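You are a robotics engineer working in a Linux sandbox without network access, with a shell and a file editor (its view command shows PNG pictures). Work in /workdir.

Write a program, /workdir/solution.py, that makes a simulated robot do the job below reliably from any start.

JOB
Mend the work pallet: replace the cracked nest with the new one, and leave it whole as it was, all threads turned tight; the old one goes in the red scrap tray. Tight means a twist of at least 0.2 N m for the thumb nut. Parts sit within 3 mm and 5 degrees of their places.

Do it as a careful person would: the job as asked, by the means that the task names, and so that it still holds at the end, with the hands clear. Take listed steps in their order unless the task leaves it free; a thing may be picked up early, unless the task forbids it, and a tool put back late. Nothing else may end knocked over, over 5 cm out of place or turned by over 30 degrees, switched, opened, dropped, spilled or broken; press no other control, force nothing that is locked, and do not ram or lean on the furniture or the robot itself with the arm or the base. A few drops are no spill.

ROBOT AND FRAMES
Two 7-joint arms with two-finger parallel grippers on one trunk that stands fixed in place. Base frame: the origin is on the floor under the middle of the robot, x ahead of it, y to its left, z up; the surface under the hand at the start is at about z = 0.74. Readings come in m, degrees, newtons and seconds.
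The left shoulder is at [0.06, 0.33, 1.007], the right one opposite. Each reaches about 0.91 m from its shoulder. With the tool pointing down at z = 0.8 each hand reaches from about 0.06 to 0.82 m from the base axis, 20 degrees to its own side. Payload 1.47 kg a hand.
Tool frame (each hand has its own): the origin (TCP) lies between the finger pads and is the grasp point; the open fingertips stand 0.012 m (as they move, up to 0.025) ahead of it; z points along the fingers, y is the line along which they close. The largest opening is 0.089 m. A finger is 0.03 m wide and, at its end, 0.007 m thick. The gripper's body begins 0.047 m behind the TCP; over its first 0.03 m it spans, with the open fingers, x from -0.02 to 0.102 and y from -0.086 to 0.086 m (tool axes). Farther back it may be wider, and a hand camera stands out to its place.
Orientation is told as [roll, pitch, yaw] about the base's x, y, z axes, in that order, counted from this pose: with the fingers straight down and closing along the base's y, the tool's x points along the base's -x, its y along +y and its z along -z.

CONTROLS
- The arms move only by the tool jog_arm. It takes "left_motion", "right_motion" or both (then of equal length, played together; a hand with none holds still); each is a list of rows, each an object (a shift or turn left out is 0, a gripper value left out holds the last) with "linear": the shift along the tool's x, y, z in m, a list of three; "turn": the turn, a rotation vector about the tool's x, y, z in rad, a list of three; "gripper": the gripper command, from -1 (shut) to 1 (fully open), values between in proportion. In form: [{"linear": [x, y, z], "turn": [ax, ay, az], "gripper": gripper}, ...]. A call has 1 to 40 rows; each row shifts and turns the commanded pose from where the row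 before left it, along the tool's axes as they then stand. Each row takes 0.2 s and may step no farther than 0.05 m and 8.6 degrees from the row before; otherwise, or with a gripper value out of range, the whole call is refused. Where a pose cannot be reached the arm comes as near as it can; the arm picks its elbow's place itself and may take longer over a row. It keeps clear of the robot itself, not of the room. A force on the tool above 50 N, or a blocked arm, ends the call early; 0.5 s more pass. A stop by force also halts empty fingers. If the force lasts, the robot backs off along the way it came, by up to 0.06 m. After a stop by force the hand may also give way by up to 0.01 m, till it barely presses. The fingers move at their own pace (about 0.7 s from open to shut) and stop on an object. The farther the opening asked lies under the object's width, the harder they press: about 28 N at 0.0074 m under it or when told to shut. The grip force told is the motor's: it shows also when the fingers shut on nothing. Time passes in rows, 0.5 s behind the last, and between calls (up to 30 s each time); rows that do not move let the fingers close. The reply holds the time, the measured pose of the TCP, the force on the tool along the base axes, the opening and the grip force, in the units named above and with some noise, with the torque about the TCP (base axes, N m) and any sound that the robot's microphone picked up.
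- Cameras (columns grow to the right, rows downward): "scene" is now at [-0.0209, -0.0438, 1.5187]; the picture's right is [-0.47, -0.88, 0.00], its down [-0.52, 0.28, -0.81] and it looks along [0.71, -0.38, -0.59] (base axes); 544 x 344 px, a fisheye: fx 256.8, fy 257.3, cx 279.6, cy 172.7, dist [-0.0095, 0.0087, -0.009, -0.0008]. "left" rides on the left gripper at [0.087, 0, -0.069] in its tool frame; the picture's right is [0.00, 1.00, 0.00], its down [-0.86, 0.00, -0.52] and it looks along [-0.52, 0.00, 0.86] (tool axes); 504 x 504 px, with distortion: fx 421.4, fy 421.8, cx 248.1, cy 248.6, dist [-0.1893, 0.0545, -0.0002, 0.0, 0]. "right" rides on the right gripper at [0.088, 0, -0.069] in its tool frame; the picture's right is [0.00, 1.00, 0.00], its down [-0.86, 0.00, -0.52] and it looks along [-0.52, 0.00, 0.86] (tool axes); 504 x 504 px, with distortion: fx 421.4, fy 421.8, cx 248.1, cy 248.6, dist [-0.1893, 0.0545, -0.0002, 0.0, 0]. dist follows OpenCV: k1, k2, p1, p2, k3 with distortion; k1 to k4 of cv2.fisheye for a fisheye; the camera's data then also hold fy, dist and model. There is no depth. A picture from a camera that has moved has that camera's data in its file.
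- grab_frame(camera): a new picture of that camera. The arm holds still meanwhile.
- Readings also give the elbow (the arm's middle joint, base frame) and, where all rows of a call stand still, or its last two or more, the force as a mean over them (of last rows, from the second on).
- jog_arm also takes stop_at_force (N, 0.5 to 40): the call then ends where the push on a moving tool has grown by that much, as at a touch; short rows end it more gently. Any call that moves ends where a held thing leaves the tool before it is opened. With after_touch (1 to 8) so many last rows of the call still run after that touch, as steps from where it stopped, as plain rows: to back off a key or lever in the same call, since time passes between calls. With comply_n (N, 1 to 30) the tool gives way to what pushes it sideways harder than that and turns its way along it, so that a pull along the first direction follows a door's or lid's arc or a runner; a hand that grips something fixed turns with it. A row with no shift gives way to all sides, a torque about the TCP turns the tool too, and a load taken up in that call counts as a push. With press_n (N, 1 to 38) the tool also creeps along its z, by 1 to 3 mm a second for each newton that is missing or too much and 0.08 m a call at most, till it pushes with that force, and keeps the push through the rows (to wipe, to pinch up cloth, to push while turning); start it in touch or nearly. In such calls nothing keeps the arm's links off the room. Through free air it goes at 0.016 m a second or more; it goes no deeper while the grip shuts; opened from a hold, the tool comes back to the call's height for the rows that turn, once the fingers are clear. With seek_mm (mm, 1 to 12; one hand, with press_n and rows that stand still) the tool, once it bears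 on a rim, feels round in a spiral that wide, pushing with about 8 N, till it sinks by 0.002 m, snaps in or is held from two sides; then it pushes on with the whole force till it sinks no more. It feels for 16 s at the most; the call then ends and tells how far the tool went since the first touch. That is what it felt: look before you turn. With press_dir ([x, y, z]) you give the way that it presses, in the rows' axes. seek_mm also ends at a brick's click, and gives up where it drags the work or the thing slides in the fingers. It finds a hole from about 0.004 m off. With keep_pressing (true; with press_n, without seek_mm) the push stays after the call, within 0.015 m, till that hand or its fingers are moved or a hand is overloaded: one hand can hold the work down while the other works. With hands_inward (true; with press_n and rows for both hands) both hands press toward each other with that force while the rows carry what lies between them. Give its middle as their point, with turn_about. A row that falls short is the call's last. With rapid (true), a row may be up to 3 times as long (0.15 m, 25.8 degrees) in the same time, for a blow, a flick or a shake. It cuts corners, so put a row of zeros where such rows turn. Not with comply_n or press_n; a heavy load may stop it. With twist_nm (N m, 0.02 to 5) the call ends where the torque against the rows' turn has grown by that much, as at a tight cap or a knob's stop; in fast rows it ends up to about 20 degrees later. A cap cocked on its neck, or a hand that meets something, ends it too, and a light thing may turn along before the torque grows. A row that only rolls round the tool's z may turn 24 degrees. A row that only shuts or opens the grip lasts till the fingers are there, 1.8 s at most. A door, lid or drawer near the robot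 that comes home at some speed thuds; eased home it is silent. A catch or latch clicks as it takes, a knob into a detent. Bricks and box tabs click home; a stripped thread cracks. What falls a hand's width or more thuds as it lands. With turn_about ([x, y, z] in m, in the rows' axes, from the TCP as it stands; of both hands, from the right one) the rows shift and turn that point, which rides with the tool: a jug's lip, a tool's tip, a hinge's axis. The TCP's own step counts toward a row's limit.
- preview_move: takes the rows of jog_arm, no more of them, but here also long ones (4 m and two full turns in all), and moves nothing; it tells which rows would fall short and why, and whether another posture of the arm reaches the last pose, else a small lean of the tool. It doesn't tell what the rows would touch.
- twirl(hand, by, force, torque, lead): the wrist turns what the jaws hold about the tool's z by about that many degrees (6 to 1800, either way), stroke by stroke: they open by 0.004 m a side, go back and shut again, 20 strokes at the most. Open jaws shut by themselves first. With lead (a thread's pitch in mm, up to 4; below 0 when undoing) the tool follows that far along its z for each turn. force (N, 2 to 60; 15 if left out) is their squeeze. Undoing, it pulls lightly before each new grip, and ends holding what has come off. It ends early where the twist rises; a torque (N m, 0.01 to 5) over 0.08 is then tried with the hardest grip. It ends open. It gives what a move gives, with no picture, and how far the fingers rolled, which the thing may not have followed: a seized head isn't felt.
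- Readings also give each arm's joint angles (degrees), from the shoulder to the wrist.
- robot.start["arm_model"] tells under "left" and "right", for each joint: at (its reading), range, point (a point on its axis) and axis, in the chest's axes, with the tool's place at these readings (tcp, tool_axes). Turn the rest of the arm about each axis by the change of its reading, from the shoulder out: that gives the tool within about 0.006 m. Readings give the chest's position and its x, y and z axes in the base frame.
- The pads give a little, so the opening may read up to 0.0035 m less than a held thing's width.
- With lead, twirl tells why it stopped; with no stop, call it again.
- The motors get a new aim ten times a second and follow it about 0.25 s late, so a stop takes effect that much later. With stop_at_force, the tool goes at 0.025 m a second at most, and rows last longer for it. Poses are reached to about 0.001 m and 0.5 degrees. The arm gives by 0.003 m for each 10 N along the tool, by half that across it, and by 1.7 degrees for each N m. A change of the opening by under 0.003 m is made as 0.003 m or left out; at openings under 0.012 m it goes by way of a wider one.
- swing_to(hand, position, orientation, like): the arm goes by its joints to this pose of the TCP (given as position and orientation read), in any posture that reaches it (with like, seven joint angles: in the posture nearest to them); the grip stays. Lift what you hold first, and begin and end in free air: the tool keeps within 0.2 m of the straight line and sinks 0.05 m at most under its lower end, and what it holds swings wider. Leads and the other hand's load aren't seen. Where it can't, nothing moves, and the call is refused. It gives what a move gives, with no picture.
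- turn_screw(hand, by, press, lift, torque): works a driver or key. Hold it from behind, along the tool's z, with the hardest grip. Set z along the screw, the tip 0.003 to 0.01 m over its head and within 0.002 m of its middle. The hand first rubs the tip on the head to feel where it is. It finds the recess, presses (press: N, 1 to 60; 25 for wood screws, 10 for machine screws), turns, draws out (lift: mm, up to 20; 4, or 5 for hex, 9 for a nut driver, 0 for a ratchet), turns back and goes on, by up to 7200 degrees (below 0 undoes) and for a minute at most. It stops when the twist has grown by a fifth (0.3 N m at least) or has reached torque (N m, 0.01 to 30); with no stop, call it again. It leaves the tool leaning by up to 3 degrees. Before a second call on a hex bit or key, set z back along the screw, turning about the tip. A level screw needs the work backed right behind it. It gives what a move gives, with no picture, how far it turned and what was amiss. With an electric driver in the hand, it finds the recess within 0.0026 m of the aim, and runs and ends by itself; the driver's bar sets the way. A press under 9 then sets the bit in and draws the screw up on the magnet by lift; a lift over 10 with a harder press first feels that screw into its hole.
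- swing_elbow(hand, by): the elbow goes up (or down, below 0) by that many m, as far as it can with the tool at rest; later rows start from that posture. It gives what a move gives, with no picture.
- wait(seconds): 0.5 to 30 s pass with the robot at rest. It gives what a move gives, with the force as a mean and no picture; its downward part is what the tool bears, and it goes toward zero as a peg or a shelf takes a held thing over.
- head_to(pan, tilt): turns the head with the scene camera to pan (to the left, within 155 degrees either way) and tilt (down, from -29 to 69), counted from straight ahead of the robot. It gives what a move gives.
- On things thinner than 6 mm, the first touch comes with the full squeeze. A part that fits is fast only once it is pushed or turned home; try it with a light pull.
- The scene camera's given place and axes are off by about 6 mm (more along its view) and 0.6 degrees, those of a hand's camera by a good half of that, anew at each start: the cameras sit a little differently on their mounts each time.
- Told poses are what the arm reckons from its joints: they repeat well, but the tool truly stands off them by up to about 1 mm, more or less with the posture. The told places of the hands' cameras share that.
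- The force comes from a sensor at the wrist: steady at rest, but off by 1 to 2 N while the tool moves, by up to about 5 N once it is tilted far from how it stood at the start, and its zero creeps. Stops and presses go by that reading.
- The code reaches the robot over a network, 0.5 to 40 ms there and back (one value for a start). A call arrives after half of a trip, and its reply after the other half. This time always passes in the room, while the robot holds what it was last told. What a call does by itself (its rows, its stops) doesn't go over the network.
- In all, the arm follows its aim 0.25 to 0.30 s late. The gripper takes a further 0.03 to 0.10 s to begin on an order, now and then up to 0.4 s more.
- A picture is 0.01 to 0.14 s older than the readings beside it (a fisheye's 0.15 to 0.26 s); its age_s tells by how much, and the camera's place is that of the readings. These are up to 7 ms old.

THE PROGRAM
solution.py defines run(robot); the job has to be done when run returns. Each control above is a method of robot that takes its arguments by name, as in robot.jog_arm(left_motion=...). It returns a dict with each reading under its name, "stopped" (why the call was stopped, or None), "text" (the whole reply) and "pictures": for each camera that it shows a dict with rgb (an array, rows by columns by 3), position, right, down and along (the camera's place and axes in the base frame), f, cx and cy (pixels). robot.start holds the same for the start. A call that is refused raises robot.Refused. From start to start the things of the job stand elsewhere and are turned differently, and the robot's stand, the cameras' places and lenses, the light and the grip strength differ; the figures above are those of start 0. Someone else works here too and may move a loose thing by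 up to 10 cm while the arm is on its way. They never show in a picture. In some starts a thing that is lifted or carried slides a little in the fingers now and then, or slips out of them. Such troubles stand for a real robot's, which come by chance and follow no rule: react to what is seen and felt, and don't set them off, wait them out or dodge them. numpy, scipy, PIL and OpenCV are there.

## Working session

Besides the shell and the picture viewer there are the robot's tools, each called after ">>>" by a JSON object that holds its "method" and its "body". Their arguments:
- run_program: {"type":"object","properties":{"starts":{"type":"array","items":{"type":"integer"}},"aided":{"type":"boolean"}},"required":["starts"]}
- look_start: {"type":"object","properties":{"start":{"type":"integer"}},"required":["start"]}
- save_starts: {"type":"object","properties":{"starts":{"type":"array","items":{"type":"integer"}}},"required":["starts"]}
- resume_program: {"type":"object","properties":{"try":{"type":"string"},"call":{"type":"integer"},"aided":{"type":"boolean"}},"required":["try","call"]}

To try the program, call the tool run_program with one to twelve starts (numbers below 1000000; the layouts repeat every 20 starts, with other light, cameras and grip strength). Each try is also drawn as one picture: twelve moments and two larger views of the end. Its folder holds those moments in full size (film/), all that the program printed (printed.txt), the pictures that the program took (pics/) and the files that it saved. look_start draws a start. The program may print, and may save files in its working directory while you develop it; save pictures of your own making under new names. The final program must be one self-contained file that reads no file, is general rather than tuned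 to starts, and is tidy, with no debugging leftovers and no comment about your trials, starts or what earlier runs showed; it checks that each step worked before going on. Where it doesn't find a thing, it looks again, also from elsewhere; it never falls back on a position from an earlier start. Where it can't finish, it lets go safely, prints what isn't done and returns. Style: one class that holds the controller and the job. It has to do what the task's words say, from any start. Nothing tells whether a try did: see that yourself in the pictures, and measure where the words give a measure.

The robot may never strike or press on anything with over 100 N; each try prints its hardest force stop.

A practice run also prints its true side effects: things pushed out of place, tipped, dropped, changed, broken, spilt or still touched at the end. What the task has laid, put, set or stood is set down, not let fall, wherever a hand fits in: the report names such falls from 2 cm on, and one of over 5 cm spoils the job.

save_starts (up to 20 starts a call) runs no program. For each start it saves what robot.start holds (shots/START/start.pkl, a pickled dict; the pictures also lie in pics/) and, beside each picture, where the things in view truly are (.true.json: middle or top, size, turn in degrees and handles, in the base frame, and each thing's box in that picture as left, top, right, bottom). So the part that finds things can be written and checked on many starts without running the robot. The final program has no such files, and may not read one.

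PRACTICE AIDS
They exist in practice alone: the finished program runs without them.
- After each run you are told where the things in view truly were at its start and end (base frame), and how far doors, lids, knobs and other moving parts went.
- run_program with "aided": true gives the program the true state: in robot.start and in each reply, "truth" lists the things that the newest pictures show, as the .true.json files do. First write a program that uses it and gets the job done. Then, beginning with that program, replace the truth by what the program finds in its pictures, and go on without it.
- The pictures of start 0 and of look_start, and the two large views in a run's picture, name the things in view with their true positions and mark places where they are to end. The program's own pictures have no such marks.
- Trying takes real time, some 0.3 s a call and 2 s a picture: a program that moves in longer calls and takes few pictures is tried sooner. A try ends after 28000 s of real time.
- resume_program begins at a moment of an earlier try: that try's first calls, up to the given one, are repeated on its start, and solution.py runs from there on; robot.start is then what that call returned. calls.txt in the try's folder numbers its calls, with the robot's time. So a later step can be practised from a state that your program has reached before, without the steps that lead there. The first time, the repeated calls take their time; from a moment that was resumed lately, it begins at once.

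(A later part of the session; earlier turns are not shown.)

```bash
            below = max(0.026, *(self.apply(self.in_hand, self.corners(solid))[:, 2].max()
                                 for solid in self.shapes[self.held]["solids"]))
        return top + below + 0.008

    def travel(self, target):
        """Go up, over the parts and down; the far side of the table is entered from the front."""
        start, safe = self.aim[self.hand], self.safe_height()
        if np.linalg.norm((target - start)[:2, 3]) < 0.01 and np.allclose(
                target[:3, :3], start[:3, :3], atol=0.15):
            return self.move(target)
        first, last = (self.raised(pose, max(0, safe - pose[2, 3])) for pose in (start, target))
        path = [first, last, target]
        near, far = sorted((first, last), key=lambda pose: pose[0, 3])
        if far[0, 3] > max(near[0, 3], self.loose[PALLET][0, 3]) + 0.12:
            path.insert(1, self.pose((near[0, 3] + 0.06, *far[1:3, 3]), near[:3, :3]))
        self.move(*[pose for before, pose in zip([start] + path, path)
                    if not np.allclose(before, pose)])

    def rest(self):
        """Take both hands up and out to their own sides, clear of the head camera's view."""
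        for stage in ("up", "out"):
            goals = {}
            for hand, side in SIDES.items():
                goals[hand] = self.pose((0.34, 0.44 * side, 1.05), FINGERS_DOWN) if stage == "out" \
                    else self.raised(self.aim[hand], max(0, self.table + 0.16 - self.aim[hand][2, 3]))
            if all(np.allclose(goals[hand], self.aim[hand], atol=0.01) for hand in SIDES):
                continue
            count = max(len(self.rows_between(self.aim[hand], goals[hand], 0.04)) for hand in SIDES)
            self.reading.update(self.robot.jog_arm(**{
                f"{hand}_motion": self.rows_between(self.aim[hand], goals[hand], 0.04, count) + [{}]
                for hand in SIDES}))
            self.aim = {hand: self.tool(hand) for hand in SIDES}

    def use_hand_for(self, *names):
        """Work on with a hand that reaches all these parts."""
        points = np.array([self.middle(name) for name in names])
        need = {hand: self.stretch(hand, points).max() for hand in SIDES}
        if need[self.hand] > 0.66 and need[self.hand] > min(need.values()):
            self.rest()
            self.hand = min(need, key=need.get)
        for name in (PALLET, TRAY):
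            self.loose[name][2, 3] = self.table
        if self.hand not in self.felt_table:
            self.calibrate()

    def calibrate(self):
        """Learn how the hand's camera sits, from views round the pallet and a touch of its top."""
        self.mount_error[self.hand] = np.eye(4)
        self.grip(0.07)
        self.locate(PALLET)
        pose, views, rating = self.loose[PALLET], [], 0.0
        pose[2, 3] = self.table
        flat = (0.01, 0.01, 0, 0, 0, 0.1)
        for yaw, distance in ((-30, 0.2), (20, 0.26), (70, 0.18), (120, 0.2)):
            views.append(self.look(self.middle(PALLET), distance, yaw * SIDES[self.hand]))
            pose, rating = self.fit(views, PALLET, pose, flat, self.others(PALLET, pose),
                                    reaches=(24, 14, 8, 4, 2), calibrate=True)
        self.loose[PALLET] = pose
        if rating < 0.6 or self.rate(views[-1], PALLET, pose, reaches=(2,))[1] < 0.5:
            raise RuntimeError("the views of the pallet do not agree")
        touch = self.pose(self.apply(pose, UP * (25 * MM + self.tip(self.width))),
                          self.spin(self.work_yaw()) @ FINGERS_DOWN)
        self.travel(self.raised(touch, 0.04))
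        if self.feel(self.raised(touch, 0.005), 5, 0.005) \
                or not self.feel(self.raised(touch, -0.008), 3, MM):
            raise RuntimeError("the pallet's top is not where it was seen")
        pose = self.raised(pose, self.tool()[2, 3] - touch[2, 3])
        self.felt_table[self.hand] = pose[2, 3]
        self.loose[PALLET] = self.fit(views, PALLET, pose, flat, self.others(PALLET, pose),
                                      reaches=(8, 4, 2, 2), calibrate=True)[0]
        self.move(self.raised(touch, 0.045))

E
cat > dev/p5_job.py <<'E'
    # ----------------------------------------------------------- handling parts

    def grasp_pose(self, name):
        """The tool's pose for holding an upright part from above."""
        place = self.place(name)
        width, height = np.array(GRIPS[name]) * MM
        position = self.apply(place, UP * height) + UP * self.tip(width)
        if name not in NUTS:
            return self.pose(position, self.spin(self.handy(self.heading(place[:, 0]))) @ FINGERS_DOWN)
        turns = [0] if name in self.mounted else [0, 30, -30, 60, -60, 90]
        poses = [self.pose(position, self.spin(self.handy(self.work_yaw() + turn)) @ FINGERS_DOWN)
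                 for turn in turns]
        tips = [(x, y, 0.02) for x in (-0.015, 0, 0.015) for y in (-0.03, 0.03)]
        return max(poses, key=lambda pose: min(
            0.015, self.gap_to(self.others(name), self.apply(pose, tips)).min()))

    def reach_for(self, name):
        """Bring the open fingers round a part, looking at it once more from just above."""
        self.grip((GRIPS[name][0] + 11) * MM)
        for _ in range(TRIES):
            grasp = self.grasp_pose(name)
            self.travel(self.raised(grasp, max(0.025, self.safe_height() - grasp[2, 3])))
            if not self.spot(self.snap(), name):
                self.locate(name)
            elif np.linalg.norm((self.grasp_pose(name) - grasp)[:3, 3]) < 0.008 \
                    and np.allclose(self.grasp_pose(name)[:3, :3], grasp[:3, :3], atol=0.15):
                break
        else:
            raise RuntimeError(f"the {name} does not stay in one place")
        grasp = self.grasp_pose(name)
        self.move(self.raised(grasp, self.shapes[name]["height"] - GRIPS[name][1] * MM + 0.006))
        if self.feel(grasp, 6, 0.005) and self.tool()[2, 3] > grasp[2, 3] + 1.5 * MM:
            raise RuntimeError(f"the fingers met something on the way to the {name}")

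    def close_on(self, name):
        self.grip(0)
        if not -3.5 < self.width / MM - GRIPS[name][0] < 1.5:
            raise RuntimeError(f"the fingers did not close squarely on the {name}")

    def take_up(self, name):
        """Note how the gripped part lies in the fingers, and lift it clear."""
        view = self.snap()
        guess = self.place(name).copy()
        guess[:3, 3] -= view["tool"][:3, 1] * self.local(view["tool"], self.middle(name))[1]
        pose, rating = self.rate(view, name, guess, reaches=(10, 6, 3, 2))
        if rating < 0.4:
            raise RuntimeError(f"the {name} is not seen between the fingers")
        rise = 0.004
        if name in self.mounted:
            rise += SEATS[name][2] * MM - self.mounted.pop(name)[2, 3]
        self.loose.pop(name, None)
        self.held, self.in_hand = name, np.linalg.inv(view["tool"]) @ pose
        self.sight_bias = np.linalg.inv(self.fit_held(view)[0]) @ pose
        if self.feel(self.raised(self.aim[self.hand], rise), 12, 0.004):
            raise RuntimeError(f"the {name} is stuck")

    def pick(self, name):
        self.reach_for(name)
        self.close_on(name)
        self.take_up(name)

    def fit_held(self, view):
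        """Fit the held part, which can slide along the pads and swing between them."""
        pads = view["tool"] @ self.pose(UP * (self.tip(self.width) - 0.006))
        freedom = (5 * MM, 0.3 * MM, 5 * MM, 0, 0.1, 0 if self.held in NUTS else 0.005)
        best = (None, -1.0)
        for slide, sink, swing in ((0, 0, 0), (0, 5, 0), (5, 0, 0), (-5, 0, 0), (0, 2, 0.2),
                                   (0, 2, -0.2), (0, 10, 0), (10, 0, 0), (-10, 0, 0)):
            step = np.array([slide * MM, 0, sink * MM, 0, swing, 0])
            guess = self.nudged(view["tool"] @ self.in_hand, step, pads)
            best = max(best, self.rate(view, self.held, guess, freedom, axes=pads,
                                       reaches=(12, 8, 5, 3, 2)), key=lambda pair: pair[1])
            if best[1] > 0.8:
                break
        return best

    def check_held(self, view):
        pose, rating = self.fit_held(view)
        if rating < 0.45:
            raise RuntimeError(f"the {self.held} is not seen clearly in the fingers")
        self.in_hand = np.linalg.inv(view["tool"]) @ pose @ self.sight_bias

    def tool_for(self, position):
        """The tool's pose that stands the held part upright there, in line with the pallet."""
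        up = self.in_hand[:3, 2]
        ahead = np.cross((0, 1, 0), up) if self.held in NUTS else self.in_hand[:3, 0]
        ahead = -ahead * np.sign(ahead[0]) / np.linalg.norm(ahead)
        rotation = self.spin(self.work_yaw()) @ np.array([ahead, np.cross(up, ahead), up])
        return self.pose(position - rotation @ self.in_hand[:3, 3], rotation)

    def release(self):
        """Open the fingers and rise; gives the place where the part was left."""
        name, pose = self.held, self.place(self.held)
        pose = self.pose(pose[:3, 3], self.spin(self.heading(pose[:, 0])))
        self.held, self.loose[name] = None, pose
        self.grip(self.width + 0.011)
        self.move(self.raised(self.aim[self.hand], 0.035))
        return pose

    def set_down(self, position):
        """Lower the held part on to a surface; tells whether it met that, and nothing higher."""
        self.check_held(self.snap())
        self.move(self.tool_for(position + 0.038 * UP))
        touched = self.feel(self.tool_for(position + 0.004 * UP), 4, 0.005) \
            or self.feel(self.tool_for(position - 0.006 * UP), 3, 0.002)
        return touched and self.place(self.held)[2, 3] < position[2] + 0.004

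    def park(self):
        """Stand the held part on a free place of the table."""
        name = self.held
        for _ in range(TRIES):
            spot = self.free_spot(name)
            self.travel(self.tool_for(spot + 0.045 * UP))
            if self.set_down(spot):
                self.release()[2, 3] = self.table
                if not self.spot(self.snap(), name):
                    self.locate(name)
                return
            self.rule_out(spot)
        raise RuntimeError(f"the {name} could not be set down")

    def put_on_pallet(self, lift=0.0):
        """Guide the held part by sight over its seat, and ease it down on to it."""
        name = self.held
        seat = self.seat(name, lift)
        over = SEATS[name][2] * MM - seat[2, 3] + 0.003

        def target(height, shift=(0, 0)):
            return self.tool_for(self.apply(self.loose[PALLET] @ seat, (*shift, height)))

        def gap():
            return self.tool()[2, 3] - target(0)[2, 3]

        self.travel(target(max(over + 0.006, self.safe_height() - target(0)[2, 3])))
        for shift in np.array([(0, 0), (0, 0), (1, 0), (-1, 0), (0, 1), (0, -1)]) * 1.2 * MM:
            for _ in range(TRIES):
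                view = self.snap()
                self.check_held(view)
                if not self.spot(view, PALLET):
                    raise RuntimeError(f"the pallet is not seen under the {name}")
                error = np.linalg.norm((target(over, shift) - view["tool"])[:2, 3])
                if error < 0.003:
                    break
                self.travel(target(max(over, gap()), shift))
            self.move(target(over, shift), step=0.008)
            if np.linalg.norm((target(over, shift) - self.tool())[:2, 3]) > 0.5 * MM:
                self.move(target(over - MM, shift))
            self.feel(target(-0.002, shift), 4, 0.002)
            for _ in range(2):
                if gap() > 1.2 * MM:
                    wiggle = 12 if name in NUTS else 1.5
                    self.jog([{}] * 3 + self.roll(wiggle, wiggle / 2) + self.roll(-2 * wiggle, wiggle / 2)
                             + self.roll(wiggle, wiggle / 2), press_n=5)
            if gap() < 1.8 * MM:
                break
            self.feel(self.raised(self.aim[self.hand], over + 0.002 - gap()), 12)
        else:
            raise RuntimeError(f"the {name} does not go on to its seat")
        self.release()
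        self.mounted[name] = seat
        del self.loose[name]
        if not self.sits_home(self.snap(), name, lift):
            raise RuntimeError(f"the {name} does not sit home")

    def sits_home(self, view, name, lift=0.0):
        """Whether the view shows the part level and in place on the pallet."""
        if not self.spot(view, PALLET):
            return False
        seat = self.loose[PALLET] @ self.seat(name, lift)
        freedom = (0.3 * MM, 0.3 * MM, 3 * MM, 0, 0, 0) if name in NUTS \
            else (MM, MM, 3 * MM, 0.03, 0.03, 0.05)
        pose, rating = self.rate(view, name, seat, freedom, reaches=(8, 5, 3, 2))
        error = np.linalg.inv(seat) @ pose
        return rating > 0.45 and np.linalg.norm(error[:3, 3]) < 2.5 * MM \
            and Rotation.from_matrix(error[:3, :3]).magnitude() < np.radians(3.5)

    # --------------------------------------------------------------- thumb nuts

    def over_stud(self, name, yaw, tips=52.8 * MM):
        """The tool's pose round a nut on its stud; by default the fingertips just clear the nest."""
        position = self.apply(self.loose[PALLET], (SEATS[name][0] * MM, 0, tips + self.tip(0.028)))
        return self.pose(position, self.spin(yaw) @ FINGERS_DOWN)

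    def wind_back(self, name, sense):
        """Rows that open, go back to where a half turn in that sense begins, and grip again."""
        aim, centre = self.aim[self.hand], 50 * SIDES[self.hand]
        yaw = self.wrap(self.heading(-aim[:, 0]), centre, 360)
        return [self.opening(0.037), *self.rows_between(aim, self.over_stud(name, yaw), 0.01),
                *self.roll(centre - 90 * sense - yaw), {}, self.opening(0.021)]

    def stroke(self, name, sense):
        """Half a turn of a free-running nut: sense 1 undoes it, -1 does it up."""
        quarter = self.roll(90 * sense)
        follow = {"linear": [0.0, 0.0, -sense * PITCH / 2]}
        if self.jog(self.wind_back(name, sense) + quarter + [follow] + quarter) \
                or abs(self.width - 0.0275) > 0.002:
            raise RuntimeError(f"the fingers lost the {name} while turning it")

    def thread_left(self, name):
        """How high the nut was last seen over the frame."""
        return self.mounted[name][2, 3] - self.seat(name)[2, 3]

    def unscrew(self, name):
        """Turn a nut till a light pull shows that it is off its thread, and lift it."""
        for _ in range(TRIES):
            self.reach_for(name)
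            if self.thread_left(name) < PITCH:
                self.move(self.over_stud(name, self.work_yaw() - 15))
                self.close_on(name)
                self.jog([{}] + self.roll(30, 6), press_n=6)
            for _ in range(int(np.ceil(2 * max(THREAD_LENGTH - self.thread_left(name), 0) / PITCH)) + 1):
                self.stroke(name, 1)
            self.mounted[name] = self.seat(name, THREAD_LENGTH)
            self.reach_for(name)
            self.close_on(name)
            start, before = self.aim[self.hand], self.wrench()[0]
            self.jog(self.roll(10, 5) + [{"linear": [0.0, 0.0, -1.2 * MM]}] * 2)
            if before - self.wrench()[0] < 2.5:
                self.mounted[name][2, 3] += self.tool()[2, 3] - start[2, 3]
                return self.take_up(name)
            self.feel(self.raised(self.aim[self.hand], -2.4 * MM), 10)
        raise RuntimeError(f"the {name} does not come off")

    def run_down(self, name):
        """Start a nut on its thread and spin it down till it bears on the frame."""
        for _ in range(TRIES):
            self.reach_for(name)
            height = self.thread_left(name)
            if height < 1.6 * PITCH:
                break
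            strokes = int(2 * height / PITCH - 1.5)
            self.jog(self.wind_back(name, -1))
            if self.jog([{}] + self.roll(-180, 15), press_n=4, twist_nm=0.15):
                self.jog(self.roll(20, 8))
                continue
            for _ in range(strokes - 1):
                self.stroke(name, -1)
            self.mounted[name][2, 3] -= strokes * PITCH / 2
        else:
            raise RuntimeError(f"the {name} does not take its thread")
        for _ in range(8):
            self.jog(self.wind_back(name, -1))
            if self.jog(self.roll(-180, 7), twist_nm=0.11):
                break
        self.mounted[name] = self.seat(name)

    def tighten(self, name):
        """Twist a seated nut tight, leaning on it so that the pallet cannot turn along."""
        best = 0.0
        for lead in (18, 8, 13, 18):
            self.reach_for(name)
            if self.thread_left(name) > 1.2 * MM:
                raise RuntimeError(f"the {name} is not down on the frame")
            self.move(self.over_stud(name, self.work_yaw() + lead, 51.5 * MM))
            zero = np.mean([self.wrench()[1] for _ in range(3)])
            self.close_on(name)
            self.jog([{}] * 2, press_n=7, keep_pressing=True)
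            twists = [0.0]
            while len(twists) < 16 and best < TWIST_AIMED:
                self.jog(self.roll(-2.5), press_n=7, keep_pressing=True)
                twists.append(self.reading[f"{self.hand}_moment"][2] - zero)
                best = max(best, np.mean(twists[-2:]))
            self.grip(0.039)
            if best >= TWIST_AIMED:
                break
        if best < 1.1 * TWIST_NEEDED:
            raise RuntimeError(f"the {name} took only {best:.2f} N m")
        print(f"The {name} is tight at {best:.2f} N m.")

    # ------------------------------------------------------------------ the job

    def survey(self):
        """Find the pallet, the new nest, the tray and the bare table with the head camera."""
        self.rest()
        wanted = (PALLET, NEW_NEST, TRAY)
        for pan, tilt in ((0, 58), (25, 55), (-25, 55), (0, 42)):
            self.reading.update(self.robot.head_to(pan=pan, tilt=tilt))
            self.reading.update(self.robot.wait(seconds=0.5))
            view = self.snap("scene")
            for name in wanted:
                found = [] if name in self.loose else [
                    guess for guess in self.guesses(view, name)
                    if min(self.stretch(hand, guess[:3, 3]) for hand in SIDES) < 0.75]
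                if found:
                    self.loose[name] = found[0]
                    if name == PALLET:
                        self.map_table(view)
            if all(name in self.loose for name in wanted):
                self.mounted = {name: self.seat(name) for name in (OLD_NEST, FRAME, *NUTS)}
                return self.use_hand_for(PALLET, NEW_NEST)
        raise RuntimeError("not found: " + ", ".join(set(wanted) - set(self.loose)))

    def take_off(self, name):
        """Take a nut or the frame off the pallet and stand it on the table."""
        self.use_hand_for(PALLET)
        if name not in self.mounted:
            return self.locate(name)
        if name in NUTS:
            self.unscrew(name)
        else:
            self.pick(name)
        self.park()

    def in_tray(self, name):
        x, y, _ = self.local(self.loose[TRAY], self.middle(name))
        return abs(x) < 0.055 and abs(y) < 0.04

    def scrap(self, name):
        self.use_hand_for(name, TRAY)
        self.locate(TRAY)
        self.pick(name)
        for _ in range(TRIES):
            floor = self.apply(self.loose[TRAY], 4 * MM * UP)
            self.travel(self.tool_for(floor + 0.05 * UP))
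            if not self.spot(self.snap(), TRAY):
                break
            if np.linalg.norm((self.middle(TRAY) - floor)[:2]) < 0.012:
                if not self.set_down(floor):
                    break
                self.release()
                if self.spot(self.snap(), name) and self.in_tray(name):
                    return
                break
        raise RuntimeError(f"the {name} did not get into the tray")

    def put_on(self, name):
        self.use_hand_for(name, PALLET)
        self.pick(name)
        self.put_on_pallet(THREAD_LENGTH if name in NUTS else 0.0)

    def screw_on(self, name):
        if name not in self.mounted:
            self.put_on(name)
        self.run_down(name)
        self.tighten(name)

    def inspect(self):
        view = self.look(self.middle(PALLET), 0.2, self.wrap(self.work_yaw() - 90, 20 * SIDES[self.hand]))
        for name in (NEW_NEST, FRAME, *NUTS):
            if not self.sits_home(view, name):
                raise RuntimeError(f"the {name} is not seen in its place")

    def make_safe(self):
        """After a mishap: set down what is held, open the fingers and lift them clear."""
        if self.held:
            self.park()
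        self.grip(min(max(self.width, 0.03) + 0.011, FULL_OPENING))
        if PALLET in self.loose:
            aim = self.aim[self.hand]
            self.move(self.raised(aim, max(0.0, self.safe_height() - aim[2, 3])))

    def attempt(self, step, *arguments):
        """Do one step of the job, going at it afresh after a mishap; tells whether it got done."""
        for earlier in range(TRIES):
            try:
                if earlier:
                    self.make_safe()
                    if self.hand in self.felt_table:
                        self.locate(PALLET)
                step(*arguments)
                return True
            except (RuntimeError, self.robot.Refused) as mishap:
                print(f"Mishap: {mishap}.")
        return False

    def run(self):
        steps = [("find the parts", self.survey),
                 *((f"take off the {name}", self.take_off, name) for name in (*NUTS, FRAME)),
                 (f"put the {OLD_NEST} in the {TRAY}", self.scrap, OLD_NEST),
                 *((f"fit the {name}", self.put_on, name) for name in (NEW_NEST, FRAME)),
                 *((f"screw the {name} tight", self.screw_on, name) for name in NUTS),
                 ("check the pallet", self.inspect)]
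        while steps and self.attempt(*steps[0][1:]):
            steps.pop(0)
        try:
            self.make_safe()
            self.rest()
        except (RuntimeError, self.robot.Refused) as mishap:
            print(f"Mishap: {mishap}.")
        print("Not done: " + "; ".join(step[0] for step in steps) if steps else "The pallet is mended.")


def run(robot):
    PalletMender(robot).run()
E
cat > dev/dbg.py <<'E'


# ------------------------------ development wrapper
import pickle, time, copy
def show(P): return str(np.round(P[:3,3]*1000,1).tolist())+str(np.round(Rotation.from_matrix(P[:3,:3]).as_euler('xyz',degrees=True),1).tolist())
STATE=('hand','aim','mount','mount_error','felt_table','loose','mounted','held','in_hand','sight_bias','free_grid','free_room')
class Proxy:
    def __init__(s,r): s.r=r; s.n=0; s.start=r.start; s.Refused=r.Refused; s.truth=None; s.pic=None
    def __getattr__(s,k):
        f=getattr(s.r,k)
        def g(**a):
            rep=f(**a); s.n+=1
            if rep.get('truth'): s.truth=rep['truth']
            if k=='grab_frame': s.pic=rep['pictures']
            ex={k2:v for k2,v in rep.items() if k2 not in s.start and not any(w in k2 for w in('allow','taken','truth','mean force','stopped','still press'))}
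            if ex or (rep['stopped'] and 'as much as was asked' not in rep['stopped']): print(f'  #{s.n}',k,str(rep['stopped'])[:110],str(ex)[:260])
            return rep
        return g
class Debug(PalletMender):
    def log(s,*a): print(f"#{s.robot.n} t{s.reading['clock']:.0f}",*a)
    def state(s): return {k:copy.deepcopy(v) for k,v in s.__dict__.items() if k not in('robot','reading','shapes')}
    def true(s,name):
        key={PALLET:'number',TRAY:'tray',NUTS[0]:'thumb',NUTS[1]:'thumb'}.get(name,name)
        return [(o['centre'][:2],o['foot_top_z'][0],o['yaw'],o['tilt']) for o in s.robot.truth or [] if key in o['name'] and 'centre' in o] or ''
    def snap(s,camera=None):
        v=super().snap(camera)
        pickle.dump(dict(camera=v['camera'],pictures=s.robot.pic,state=s.state(),reading={k:x for k,x in s.reading.items() if k not in('pictures',)},truth=s.robot.truth),open(f'v{s.robot.n:03d}.pkl','wb'))
        return v
    def rate(s,view,name,*a,**k):
        r=super().rate(view,name,*a,**k); s.__dict__.setdefault('rs',[]).append(round(float(r[1]),2)); s.lastfit=r[0]; return r
    def pop(s): r=s.__dict__.get('rs',[]); s.rs=[]; return r
    def spot(s,view,name):
        r=super().spot(view,name); s.log('spot',name,r,s.pop(),show(s.mounted.get(name,s.place(name))),s.true(name)); return r
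    def check_held(s,view):
        try: return super().check_held(view)
        finally: s.log('held',s.held,s.pop(),show(s.in_hand),s.true(s.held))
    def take_up(s,name,*a):
        super().take_up(name,*a); s.log('took',name,s.pop(),show(s.in_hand),'bias',show(s.sight_bias),'w',s.width)
    def sits_home(s,view,name,lift=0.0):
        r=super().sits_home(view,name,lift); s.log('home',name,r,s.pop(),show(np.linalg.inv(s.loose[PALLET]@s.seat(name,lift))@s.lastfit),s.true(name)); return r
    def calibrate(s):
        super().calibrate(); s.log('calibrated',s.hand,show(s.mount_error[s.hand]),s.table,s.pop(),show(s.loose[PALLET]))
    def feel(s,target,force,step=0.003):
        r=super().feel(target,force,step)
        if r: s.log('  touch',np.round((s.tool()-target)[:3,3]*1000,1))
        return r
    def jog(s,rows,**o):
        r=super().jog(rows,**o); h=s.hand; R=s.reading
        if 'press_n' in o or 'twist_nm' in o: s.log('  jog',len(rows),list(o.values()),r,R[h+'_position'],R[h+'_orientation'][2],'F',R[h+'_contact_force'],'Mz',R[h+'_moment'][2],'w',s.width)
        return r
    def wrench(s):
        r=super().wrench(); s.log('  wrench',r); return r
    def attempt(s,step,*a):
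        s.stepno=getattr(s,'stepno',-1)+1
        if s.stepno<SKIP: return True
        s.log('=== STEP',s.stepno,step.__name__,a,'cpu',round(time.process_time(),1)); pickle.dump(s.state(),open(f'step{s.stepno}.pkl','wb'))
        return super().attempt(step,*a)
SKIP=0; RESUME=None; CALL=0
def run(robot):
    d=Debug(Proxy(robot)) if RESUME is None else Debug.__new__(Debug)
    if RESUME is not None:
        d.robot=Proxy(robot); d.robot.n=CALL; d.reading=dict(robot.start); d.shapes={n:d.build(**x) for n,x in DRAWINGS.items()}
        st=pickle.loads(RESUME); d.robot.start=dict(st.pop('_start'),**robot.start); d.reading=dict(d.robot.start); d.__dict__.update(st); d.stepno=-1
    d.run()
E
cat > dev/build.sh <<'E'
#!/bin/bash
# build.sh [final|debug|resume RUN STEP CALL]
cd /workdir
cat dev/p0_head.py dev/p1_geom.py dev/p2_fit.py dev/p3_find.py dev/p4_move.py dev/p5_job.py > dev/sol.py
cp dev/sol.py solution.py
[ "$1" = final ] || cat dev/dbg.py >> solution.py
if [ "$1" = resume ]; then python3 - >> solution.py <<P
import pickle,re
st=pickle.load(open('runs/$2/step$3.pkl','rb'))
s=pickle.load(open('shots/%d/start.pkl'%(int('$2'.split('start')[1])%20),'rb')); s.pop('pictures'); st['_start']=s
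call=re.search(r'#(\d+) t\d+ === STEP $3 ',open('runs/$2/printed.txt').read()).group(1)
print('SKIP=$3; CALL=%s; RESUME=%r'%(call,pickle.dumps(st)))
import sys; print('resume at call',call,file=sys.stderr)
P
fi
python3 -m py_compile solution.py
E
chmod +x dev/build.sh; dev/build.sh debug
cat > dev/off.py <<'E'
import sys,pickle,json,time
sys.path.insert(0,'/workdir/dev')
from sol import *
def show(P): return str(np.round(P[:3,3]*1000,1).tolist())+str(np.round(Rotation.from_matrix(P[:3,:3]).as_euler('xyz',degrees=True),1).tolist())
class Fake:
    def __init__(s,start): s.start=start; s.pictures=start['pictures']
    def grab_frame(s,camera): return dict(pictures=s.pictures)
def at_start(i): return PalletMender(Fake(pickle.load(open(f'/workdir/shots/{i}/start.pkl','rb'))))
def load(run,n):
    import glob
    d=pickle.load(open(glob.glob(f'/workdir/runs/{run:03d}_*')[0]+f'/v{n:03d}.pkl','rb'))
    m=at_start(0); m.__dict__.update(d['state']); m.reading=d['reading']; m.robot.pictures=d['pictures']; m.truth=d['truth']
    return m,m.snap(d['camera'])
def draw(m,v,items,S=2):
    im=cv2.resize(v['rgb'][...,::-1],None,fx=S,fy=S,interpolation=cv2.INTER_CUBIC); im=(255*(im/255.)**0.8).astype(np.uint8)
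    for kind,pose in items:
        pts,found,n,w=m.match_edges(v,kind,pose,m.others(kind,pose),2); px=m.project(v,m.apply(pose,pts))
        for a,b,ww in zip(px,found,w):
            ok=np.linalg.norm(a-b)<1.3 and ww>0
            cv2.circle(im,tuple(np.round(((a+.5)*S-.5)*4).astype(int)),4,(0,255,0) if ok else (0,0,255),-1,shift=2)
    return im
E
cat > dev/t5.py <<'E'
from off import *
ims=[]
for i in range(20):
    m=at_start(i); v=m.snap('scene'); T={o['name']:o for o in json.load(open(f'/workdir/shots/{i}/pics/000_scene.true.json'))['things'] if 'centre' in o}
    out=[]; t=time.time()
    for n,k in((PALLET,'number four pallet'),(NEW_NEST,'new nest'),(TRAY,'red scrap tray')):
        g=m.guesses(v,n)
        if not g: out.append('NONE'); continue
        m.loose[n]=g[0]; out.append((np.round((g[0][:2,3]-T[k]['centre'][:2])*1000).tolist(),round(m.wrap(m.heading(g[0][:,0])-T[k]['yaw']))))
    m.map_table(v); im=v['rgb'][...,::-1].copy()
    for p,r in zip(m.project(v,m.free_grid),m.free_room):
        if r>0.045: cv2.circle(im,tuple(p.astype(int)),0,(0,200,0))
    for n in(*NUTS,FRAME):
        try: m.loose[n]=m.pose(m.free_spot(n),m.loose[PALLET][:3,:3]); im[m.silhouette(v,[(m.shapes[n]['solids'],m.loose[n])])]=(255,0,255)
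        except RuntimeError as e: out.append(e)
    print(i,out,round(time.time()-t,1)); ims.append(im[30:300,70:470])
cv2.imwrite('/workdir/pics/m.png',np.vstack([np.hstack(ims[k:k+5]) for k in range(0,20,5)]))
E
python3 dev/t5.py
```

```text
0 [([16.0, 6.0], 0), ([19.0, 13.0], 10), ([21.0, 3.0], 0)] 0.4
1 [([182.0, 52.0], -11), ([3.0, 8.0], 3), ([12.0, 3.0], 0)] 0.4
2 [([393.0, -28.0], -17), ([10.0, 2.0], -6), ([5.0, -7.0], 0), RuntimeError('there is no room on the table for the first thumb nut'), RuntimeError('there is no room on the table for the second thumb nut'), RuntimeError('there is no room on the table for the clamp frame')] 0.3
3 [([19.0, 7.0], 2), ([17.0, 7.0], -6), ([25.0, 6.0], 0)] 0.4
4 [([1.0, -18.0], 0), ([10.0, -12.0], 2), ([10.0, -15.0], 1)] 0.4
5 [([9.0, 1.0], 0), ([16.0, 5.0], 6), ([18.0, 1.0], 0)] 0.4
6 [([-9.0, 8.0], 0), ([-11.0, 5.0], -13), ([-8.0, 9.0], 0)] 0.4
7 [([5.0, 6.0], 0), ([11.0, 7.0], 0), ([14.0, 7.0], 0)] 0.4
8 [([-16.0, 3.0], 0), ([-13.0, 3.0], 0), ([-10.0, 3.0], 0)] 0.4
9 [([-2.0, 1.0], -1), ([-2.0, -2.0], -3), ([-0.0, -2.0], 0)] 0.4
10 [([-8.0, -9.0], -1), ([-0.0, -8.0], 6), ([-1.0, -12.0], 0)] 0.3
11 [([2.0, 13.0], 0), ([5.0, 11.0], 5), ([8.0, 11.0], 0)] 0.4
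12 [([-12.0, 1.0], 0), ([-7.0, 7.0], -2), ([-5.0, 11.0], -5)] 0.4
13 [([-3.0, 6.0], -2), ([4.0, 11.0], 1), ([-1.0, 6.0], 0)] 0.4
14 [([-6.0, 7.0], 0), ([-4.0, 5.0], 9), ([4.0, 7.0], 0)] 0.4
15 [([-17.0, 4.0], 1), ([-6.0, 2.0], -10), ([-7.0, 12.0], 0)] 0.3
16 [([3.0, 1.0], 0), ([3.0, 1.0], 6), ([5.0, 3.0], 0)] 0.4
17 [([6.0, 6.0], 0), ([10.0, 11.0], -2), ([14.0, 3.0], 0)] 0.4
18 [([5.0, 4.0], 1), ([7.0, 9.0], -6), ([15.0, 11.0], -4)] 0.4
19 [([1.0, -11.0], -1), ([5.0, -6.0], -2), ([12.0, -13.0], 0)] 0.4
```

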